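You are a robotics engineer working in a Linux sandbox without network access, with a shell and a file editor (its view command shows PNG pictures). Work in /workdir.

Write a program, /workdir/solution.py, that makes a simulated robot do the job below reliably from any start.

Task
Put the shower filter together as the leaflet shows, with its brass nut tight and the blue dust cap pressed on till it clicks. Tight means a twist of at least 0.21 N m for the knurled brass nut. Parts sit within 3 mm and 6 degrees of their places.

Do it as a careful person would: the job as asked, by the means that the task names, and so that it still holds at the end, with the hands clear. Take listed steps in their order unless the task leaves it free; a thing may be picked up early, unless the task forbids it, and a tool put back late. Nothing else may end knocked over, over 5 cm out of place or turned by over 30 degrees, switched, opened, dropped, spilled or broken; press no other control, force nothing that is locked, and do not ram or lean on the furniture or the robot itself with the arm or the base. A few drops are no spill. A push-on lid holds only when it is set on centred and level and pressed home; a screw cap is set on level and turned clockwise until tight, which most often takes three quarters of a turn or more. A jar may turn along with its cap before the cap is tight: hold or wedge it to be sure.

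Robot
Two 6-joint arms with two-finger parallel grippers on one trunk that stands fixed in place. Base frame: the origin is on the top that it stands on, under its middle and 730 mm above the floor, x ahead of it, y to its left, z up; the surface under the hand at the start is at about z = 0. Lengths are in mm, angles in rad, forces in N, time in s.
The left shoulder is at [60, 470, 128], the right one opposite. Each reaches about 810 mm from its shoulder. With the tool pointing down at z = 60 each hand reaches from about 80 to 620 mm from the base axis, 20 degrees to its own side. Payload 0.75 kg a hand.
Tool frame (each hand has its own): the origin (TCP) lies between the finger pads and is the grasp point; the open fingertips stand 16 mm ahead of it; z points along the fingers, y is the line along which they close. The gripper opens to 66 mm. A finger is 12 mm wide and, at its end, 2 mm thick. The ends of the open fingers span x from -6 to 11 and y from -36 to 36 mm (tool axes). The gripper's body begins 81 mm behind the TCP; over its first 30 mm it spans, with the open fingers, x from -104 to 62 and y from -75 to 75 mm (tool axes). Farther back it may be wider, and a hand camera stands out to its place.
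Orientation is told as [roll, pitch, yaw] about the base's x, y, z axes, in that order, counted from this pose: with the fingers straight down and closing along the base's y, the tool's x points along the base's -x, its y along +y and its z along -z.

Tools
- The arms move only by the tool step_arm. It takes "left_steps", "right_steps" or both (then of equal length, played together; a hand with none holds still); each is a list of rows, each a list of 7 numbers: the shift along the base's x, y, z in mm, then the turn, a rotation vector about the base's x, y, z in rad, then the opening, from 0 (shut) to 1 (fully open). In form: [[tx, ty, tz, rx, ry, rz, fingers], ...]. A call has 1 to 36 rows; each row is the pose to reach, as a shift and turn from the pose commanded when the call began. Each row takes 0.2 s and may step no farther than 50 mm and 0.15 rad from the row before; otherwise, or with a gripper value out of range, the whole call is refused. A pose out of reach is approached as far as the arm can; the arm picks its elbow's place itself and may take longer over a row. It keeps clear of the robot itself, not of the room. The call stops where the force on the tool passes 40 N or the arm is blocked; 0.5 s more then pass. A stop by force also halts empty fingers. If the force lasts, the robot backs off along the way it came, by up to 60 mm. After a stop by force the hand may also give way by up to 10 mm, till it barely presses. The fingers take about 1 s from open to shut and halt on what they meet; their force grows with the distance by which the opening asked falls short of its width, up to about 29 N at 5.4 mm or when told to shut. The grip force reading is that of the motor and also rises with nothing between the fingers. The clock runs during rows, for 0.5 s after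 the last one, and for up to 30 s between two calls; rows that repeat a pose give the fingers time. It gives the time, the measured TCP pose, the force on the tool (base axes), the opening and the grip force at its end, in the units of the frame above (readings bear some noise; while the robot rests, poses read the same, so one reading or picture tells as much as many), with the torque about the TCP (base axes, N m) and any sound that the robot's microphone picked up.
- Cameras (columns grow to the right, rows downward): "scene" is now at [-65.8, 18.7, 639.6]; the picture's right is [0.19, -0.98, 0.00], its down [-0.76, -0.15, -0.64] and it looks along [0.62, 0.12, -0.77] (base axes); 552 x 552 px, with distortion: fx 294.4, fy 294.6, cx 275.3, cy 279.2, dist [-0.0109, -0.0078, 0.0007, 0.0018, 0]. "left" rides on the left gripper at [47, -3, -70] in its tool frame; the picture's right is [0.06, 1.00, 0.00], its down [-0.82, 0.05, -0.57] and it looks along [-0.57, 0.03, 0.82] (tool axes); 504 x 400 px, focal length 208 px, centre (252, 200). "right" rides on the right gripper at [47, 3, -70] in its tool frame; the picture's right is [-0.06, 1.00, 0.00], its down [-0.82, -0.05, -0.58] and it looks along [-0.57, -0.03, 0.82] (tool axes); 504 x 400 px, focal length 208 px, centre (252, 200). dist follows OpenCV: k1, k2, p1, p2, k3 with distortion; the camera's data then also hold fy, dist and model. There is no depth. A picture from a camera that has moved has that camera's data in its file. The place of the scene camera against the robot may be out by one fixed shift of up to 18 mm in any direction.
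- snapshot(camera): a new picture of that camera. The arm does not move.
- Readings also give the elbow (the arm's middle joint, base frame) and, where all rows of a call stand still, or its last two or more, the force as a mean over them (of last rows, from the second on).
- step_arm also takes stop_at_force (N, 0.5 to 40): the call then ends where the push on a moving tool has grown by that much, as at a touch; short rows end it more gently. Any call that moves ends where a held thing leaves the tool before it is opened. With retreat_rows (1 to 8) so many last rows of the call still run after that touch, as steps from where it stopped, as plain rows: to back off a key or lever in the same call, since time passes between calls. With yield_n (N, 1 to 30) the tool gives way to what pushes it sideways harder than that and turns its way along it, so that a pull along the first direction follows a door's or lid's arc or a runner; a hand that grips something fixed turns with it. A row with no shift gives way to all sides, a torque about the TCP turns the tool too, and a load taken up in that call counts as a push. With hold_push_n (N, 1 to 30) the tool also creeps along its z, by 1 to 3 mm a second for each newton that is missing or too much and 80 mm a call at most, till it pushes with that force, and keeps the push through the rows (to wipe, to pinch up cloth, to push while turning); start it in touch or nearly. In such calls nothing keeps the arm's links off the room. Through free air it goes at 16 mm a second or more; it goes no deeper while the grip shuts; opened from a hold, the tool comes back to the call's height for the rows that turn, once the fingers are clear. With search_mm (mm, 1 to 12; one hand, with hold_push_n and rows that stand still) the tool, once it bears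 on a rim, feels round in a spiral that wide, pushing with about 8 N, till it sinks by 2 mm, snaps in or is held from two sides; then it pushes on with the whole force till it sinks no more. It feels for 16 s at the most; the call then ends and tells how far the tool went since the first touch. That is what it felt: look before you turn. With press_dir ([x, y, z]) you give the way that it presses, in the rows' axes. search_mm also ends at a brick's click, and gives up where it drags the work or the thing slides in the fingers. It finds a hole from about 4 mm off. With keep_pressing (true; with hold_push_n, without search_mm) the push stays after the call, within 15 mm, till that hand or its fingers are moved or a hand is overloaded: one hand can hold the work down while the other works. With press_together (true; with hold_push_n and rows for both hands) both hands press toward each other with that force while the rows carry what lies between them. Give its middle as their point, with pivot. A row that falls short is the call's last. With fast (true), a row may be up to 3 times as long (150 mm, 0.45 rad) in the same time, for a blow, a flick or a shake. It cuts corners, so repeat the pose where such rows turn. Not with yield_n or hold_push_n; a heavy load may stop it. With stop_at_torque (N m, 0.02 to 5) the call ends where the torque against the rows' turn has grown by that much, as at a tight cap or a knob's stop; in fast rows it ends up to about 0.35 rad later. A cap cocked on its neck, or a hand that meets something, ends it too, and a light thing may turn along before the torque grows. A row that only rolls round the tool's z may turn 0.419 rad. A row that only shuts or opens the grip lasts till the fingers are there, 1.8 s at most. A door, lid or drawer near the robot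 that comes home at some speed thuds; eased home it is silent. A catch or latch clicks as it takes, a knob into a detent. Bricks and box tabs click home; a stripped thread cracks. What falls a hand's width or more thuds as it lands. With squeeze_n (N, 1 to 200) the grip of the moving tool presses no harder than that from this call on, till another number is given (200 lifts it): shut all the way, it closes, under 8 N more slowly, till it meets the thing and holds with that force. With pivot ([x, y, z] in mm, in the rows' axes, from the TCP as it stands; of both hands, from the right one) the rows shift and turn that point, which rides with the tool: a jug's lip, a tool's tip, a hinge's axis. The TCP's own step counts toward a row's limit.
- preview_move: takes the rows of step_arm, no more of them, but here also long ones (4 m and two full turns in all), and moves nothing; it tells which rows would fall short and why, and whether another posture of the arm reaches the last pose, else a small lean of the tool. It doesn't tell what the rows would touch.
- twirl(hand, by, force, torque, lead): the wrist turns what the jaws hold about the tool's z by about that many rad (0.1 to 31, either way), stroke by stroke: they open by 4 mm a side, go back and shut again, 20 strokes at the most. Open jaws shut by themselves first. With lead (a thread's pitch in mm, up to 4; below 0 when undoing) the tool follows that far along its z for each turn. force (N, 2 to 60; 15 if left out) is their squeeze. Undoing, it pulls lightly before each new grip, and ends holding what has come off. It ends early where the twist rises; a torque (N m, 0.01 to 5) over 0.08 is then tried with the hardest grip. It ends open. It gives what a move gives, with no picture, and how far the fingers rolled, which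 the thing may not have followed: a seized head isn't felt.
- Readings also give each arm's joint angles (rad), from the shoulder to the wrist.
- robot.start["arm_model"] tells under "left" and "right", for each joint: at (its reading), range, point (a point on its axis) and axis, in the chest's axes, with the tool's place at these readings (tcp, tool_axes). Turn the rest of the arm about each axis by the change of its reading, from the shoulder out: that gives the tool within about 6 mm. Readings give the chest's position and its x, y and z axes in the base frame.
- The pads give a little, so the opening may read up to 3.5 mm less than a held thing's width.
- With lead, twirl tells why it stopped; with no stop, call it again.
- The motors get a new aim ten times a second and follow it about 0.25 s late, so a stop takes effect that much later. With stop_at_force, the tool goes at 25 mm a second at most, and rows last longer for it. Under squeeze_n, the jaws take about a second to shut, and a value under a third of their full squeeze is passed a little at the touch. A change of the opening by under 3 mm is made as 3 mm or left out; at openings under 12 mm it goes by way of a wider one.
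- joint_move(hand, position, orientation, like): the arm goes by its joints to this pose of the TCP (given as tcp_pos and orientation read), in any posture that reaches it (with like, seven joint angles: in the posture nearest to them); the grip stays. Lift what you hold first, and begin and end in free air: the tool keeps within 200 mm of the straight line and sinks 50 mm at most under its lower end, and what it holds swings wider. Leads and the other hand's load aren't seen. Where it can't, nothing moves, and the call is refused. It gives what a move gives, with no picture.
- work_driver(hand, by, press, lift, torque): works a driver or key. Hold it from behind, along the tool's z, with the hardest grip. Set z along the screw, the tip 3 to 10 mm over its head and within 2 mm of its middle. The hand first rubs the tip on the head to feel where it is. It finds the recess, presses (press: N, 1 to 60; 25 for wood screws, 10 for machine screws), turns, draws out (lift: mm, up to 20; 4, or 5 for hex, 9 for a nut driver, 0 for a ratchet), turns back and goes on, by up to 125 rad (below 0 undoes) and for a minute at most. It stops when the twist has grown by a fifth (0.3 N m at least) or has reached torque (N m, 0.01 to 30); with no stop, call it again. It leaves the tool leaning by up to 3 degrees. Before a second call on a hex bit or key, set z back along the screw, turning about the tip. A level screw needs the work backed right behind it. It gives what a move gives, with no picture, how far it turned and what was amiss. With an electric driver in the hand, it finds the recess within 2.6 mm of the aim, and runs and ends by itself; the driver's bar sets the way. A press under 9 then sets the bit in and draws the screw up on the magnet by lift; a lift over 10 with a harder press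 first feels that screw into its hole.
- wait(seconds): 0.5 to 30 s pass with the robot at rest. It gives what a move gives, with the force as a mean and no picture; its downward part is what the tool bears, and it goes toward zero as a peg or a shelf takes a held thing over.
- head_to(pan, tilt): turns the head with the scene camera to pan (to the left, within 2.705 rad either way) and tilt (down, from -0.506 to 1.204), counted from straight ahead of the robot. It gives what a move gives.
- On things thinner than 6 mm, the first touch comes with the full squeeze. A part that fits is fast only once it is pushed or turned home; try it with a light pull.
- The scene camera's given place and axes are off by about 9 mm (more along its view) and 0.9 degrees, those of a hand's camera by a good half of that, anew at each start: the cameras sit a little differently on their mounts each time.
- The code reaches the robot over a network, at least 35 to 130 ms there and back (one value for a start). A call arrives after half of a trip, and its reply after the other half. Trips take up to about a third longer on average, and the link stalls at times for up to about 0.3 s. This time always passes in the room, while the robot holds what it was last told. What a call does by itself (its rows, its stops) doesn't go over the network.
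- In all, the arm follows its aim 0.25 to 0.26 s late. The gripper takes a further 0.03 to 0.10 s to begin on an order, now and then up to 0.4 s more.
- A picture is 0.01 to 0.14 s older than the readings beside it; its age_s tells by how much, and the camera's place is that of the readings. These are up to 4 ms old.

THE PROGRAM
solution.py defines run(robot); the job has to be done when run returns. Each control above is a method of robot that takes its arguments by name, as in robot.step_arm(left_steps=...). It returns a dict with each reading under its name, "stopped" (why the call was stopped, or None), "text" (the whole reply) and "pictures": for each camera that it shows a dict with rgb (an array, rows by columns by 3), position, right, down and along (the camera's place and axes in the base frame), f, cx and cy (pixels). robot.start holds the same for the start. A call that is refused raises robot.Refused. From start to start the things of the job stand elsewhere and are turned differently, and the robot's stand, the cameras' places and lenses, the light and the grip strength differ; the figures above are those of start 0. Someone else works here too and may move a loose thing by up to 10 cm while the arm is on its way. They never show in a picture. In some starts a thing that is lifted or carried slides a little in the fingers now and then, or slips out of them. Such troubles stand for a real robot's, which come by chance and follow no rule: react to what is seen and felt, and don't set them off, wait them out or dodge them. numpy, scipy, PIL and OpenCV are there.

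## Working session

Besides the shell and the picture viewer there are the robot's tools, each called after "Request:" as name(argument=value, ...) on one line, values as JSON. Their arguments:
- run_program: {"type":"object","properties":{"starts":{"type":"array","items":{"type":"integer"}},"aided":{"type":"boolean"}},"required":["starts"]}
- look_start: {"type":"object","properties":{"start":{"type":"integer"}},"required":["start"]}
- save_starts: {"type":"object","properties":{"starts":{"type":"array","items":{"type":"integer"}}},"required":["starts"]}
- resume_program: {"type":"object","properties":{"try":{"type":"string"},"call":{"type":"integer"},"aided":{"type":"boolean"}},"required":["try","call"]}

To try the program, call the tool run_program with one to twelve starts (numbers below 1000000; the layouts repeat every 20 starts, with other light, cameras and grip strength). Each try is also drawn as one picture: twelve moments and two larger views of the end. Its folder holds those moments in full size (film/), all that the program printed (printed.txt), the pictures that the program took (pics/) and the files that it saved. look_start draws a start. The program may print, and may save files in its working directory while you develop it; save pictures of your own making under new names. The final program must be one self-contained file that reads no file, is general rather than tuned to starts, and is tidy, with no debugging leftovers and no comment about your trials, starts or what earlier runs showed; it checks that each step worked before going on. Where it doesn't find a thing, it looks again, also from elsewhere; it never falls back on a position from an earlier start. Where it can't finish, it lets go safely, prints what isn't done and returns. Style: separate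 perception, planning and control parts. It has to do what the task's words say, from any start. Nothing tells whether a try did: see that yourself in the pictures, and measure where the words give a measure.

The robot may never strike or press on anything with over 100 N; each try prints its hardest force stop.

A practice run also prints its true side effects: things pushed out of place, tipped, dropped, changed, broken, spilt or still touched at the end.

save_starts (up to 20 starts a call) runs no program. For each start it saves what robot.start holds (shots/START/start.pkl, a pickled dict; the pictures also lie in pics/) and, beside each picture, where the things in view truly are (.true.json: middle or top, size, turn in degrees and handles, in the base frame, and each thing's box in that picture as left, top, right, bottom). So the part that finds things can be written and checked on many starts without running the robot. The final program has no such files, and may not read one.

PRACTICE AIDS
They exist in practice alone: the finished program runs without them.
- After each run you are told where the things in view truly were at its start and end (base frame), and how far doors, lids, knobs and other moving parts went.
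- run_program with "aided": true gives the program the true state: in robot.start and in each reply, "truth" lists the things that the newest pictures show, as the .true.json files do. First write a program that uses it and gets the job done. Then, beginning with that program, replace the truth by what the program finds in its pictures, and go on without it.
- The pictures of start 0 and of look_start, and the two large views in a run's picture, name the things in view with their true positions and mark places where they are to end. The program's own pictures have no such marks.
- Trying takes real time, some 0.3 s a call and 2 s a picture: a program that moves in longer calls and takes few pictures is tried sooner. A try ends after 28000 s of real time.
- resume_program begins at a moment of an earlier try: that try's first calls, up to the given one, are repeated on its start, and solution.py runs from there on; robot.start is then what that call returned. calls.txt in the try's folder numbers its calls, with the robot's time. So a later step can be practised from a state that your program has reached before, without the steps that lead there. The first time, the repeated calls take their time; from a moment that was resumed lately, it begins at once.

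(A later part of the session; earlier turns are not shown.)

View /tmp/m.png

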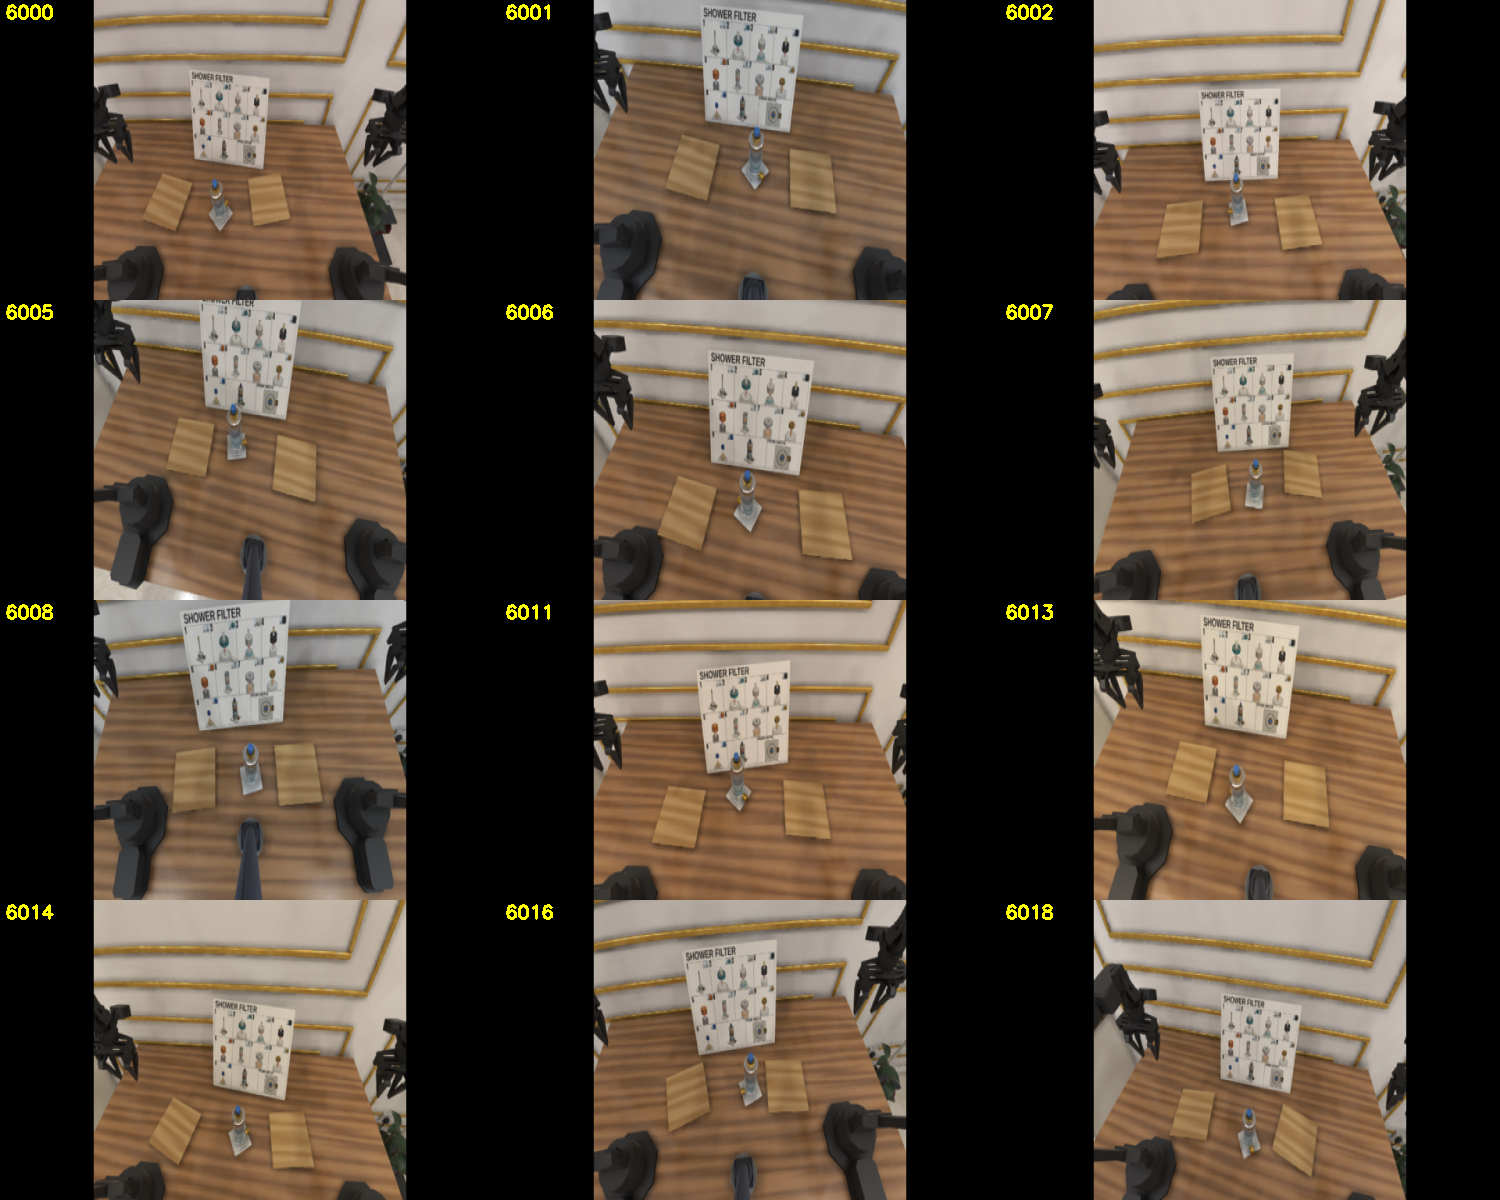

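```bash
cd /workdir; python3 - <<'E'
import glob,cv2,numpy as np,os
rows=[]
for run,k in (('050_start6000','248_scene'),('050_start6011','251_scene')):
    f=[os.path.basename(x)[:-4] for x in sorted(glob.glob(f'/workdir/runs/{run}/pics/*.png'))]; i=f.index(k); ims=[]
    for n in f[i-4:i+2]:
        im=cv2.resize(cv2.imread(f'/workdir/runs/{run}/pics/{n}.png'),(441,350),interpolation=cv2.INTER_AREA); cv2.putText(im,run[-4:]+' '+n,(5,18),0,0.6,(0,255,255),2); ims.append(im)
    rows+=[np.hstack(ims[:3]),np.hstack(ims[3:])]
cv2.imwrite('/tmp/m.png',np.vstack(rows))
E
```

```text
(no output)
```

View /tmp/m.png

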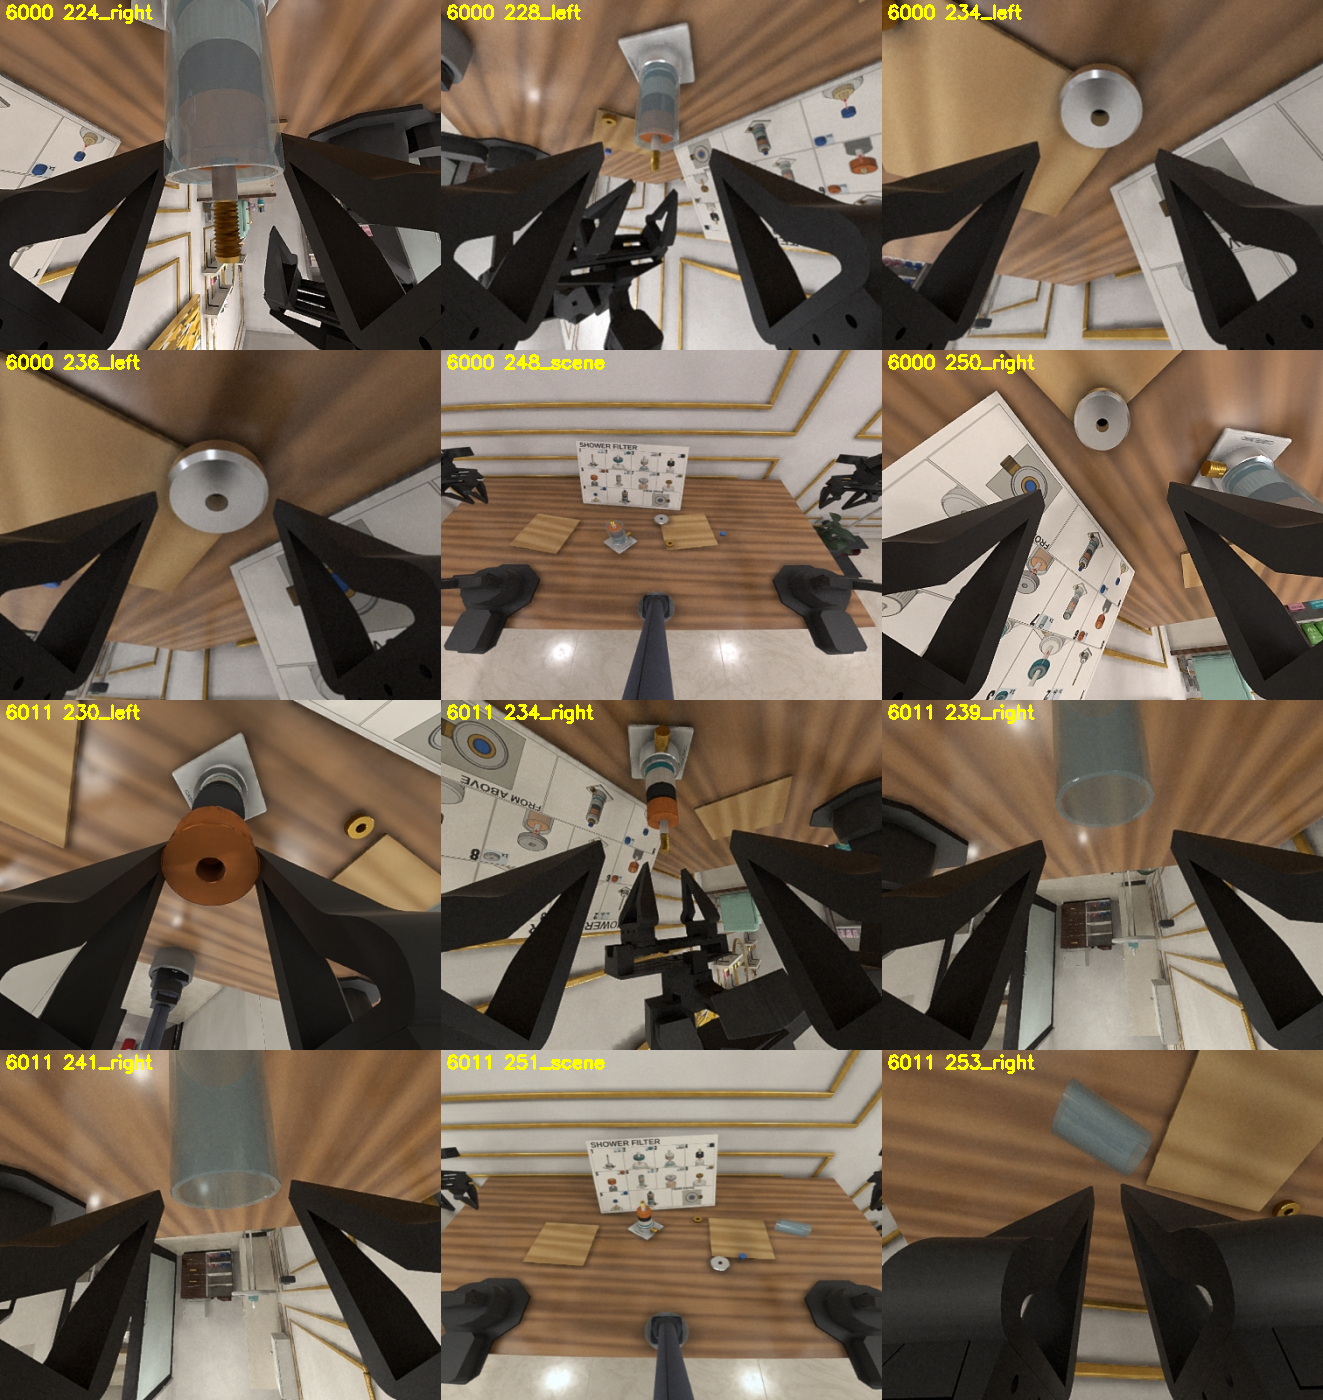

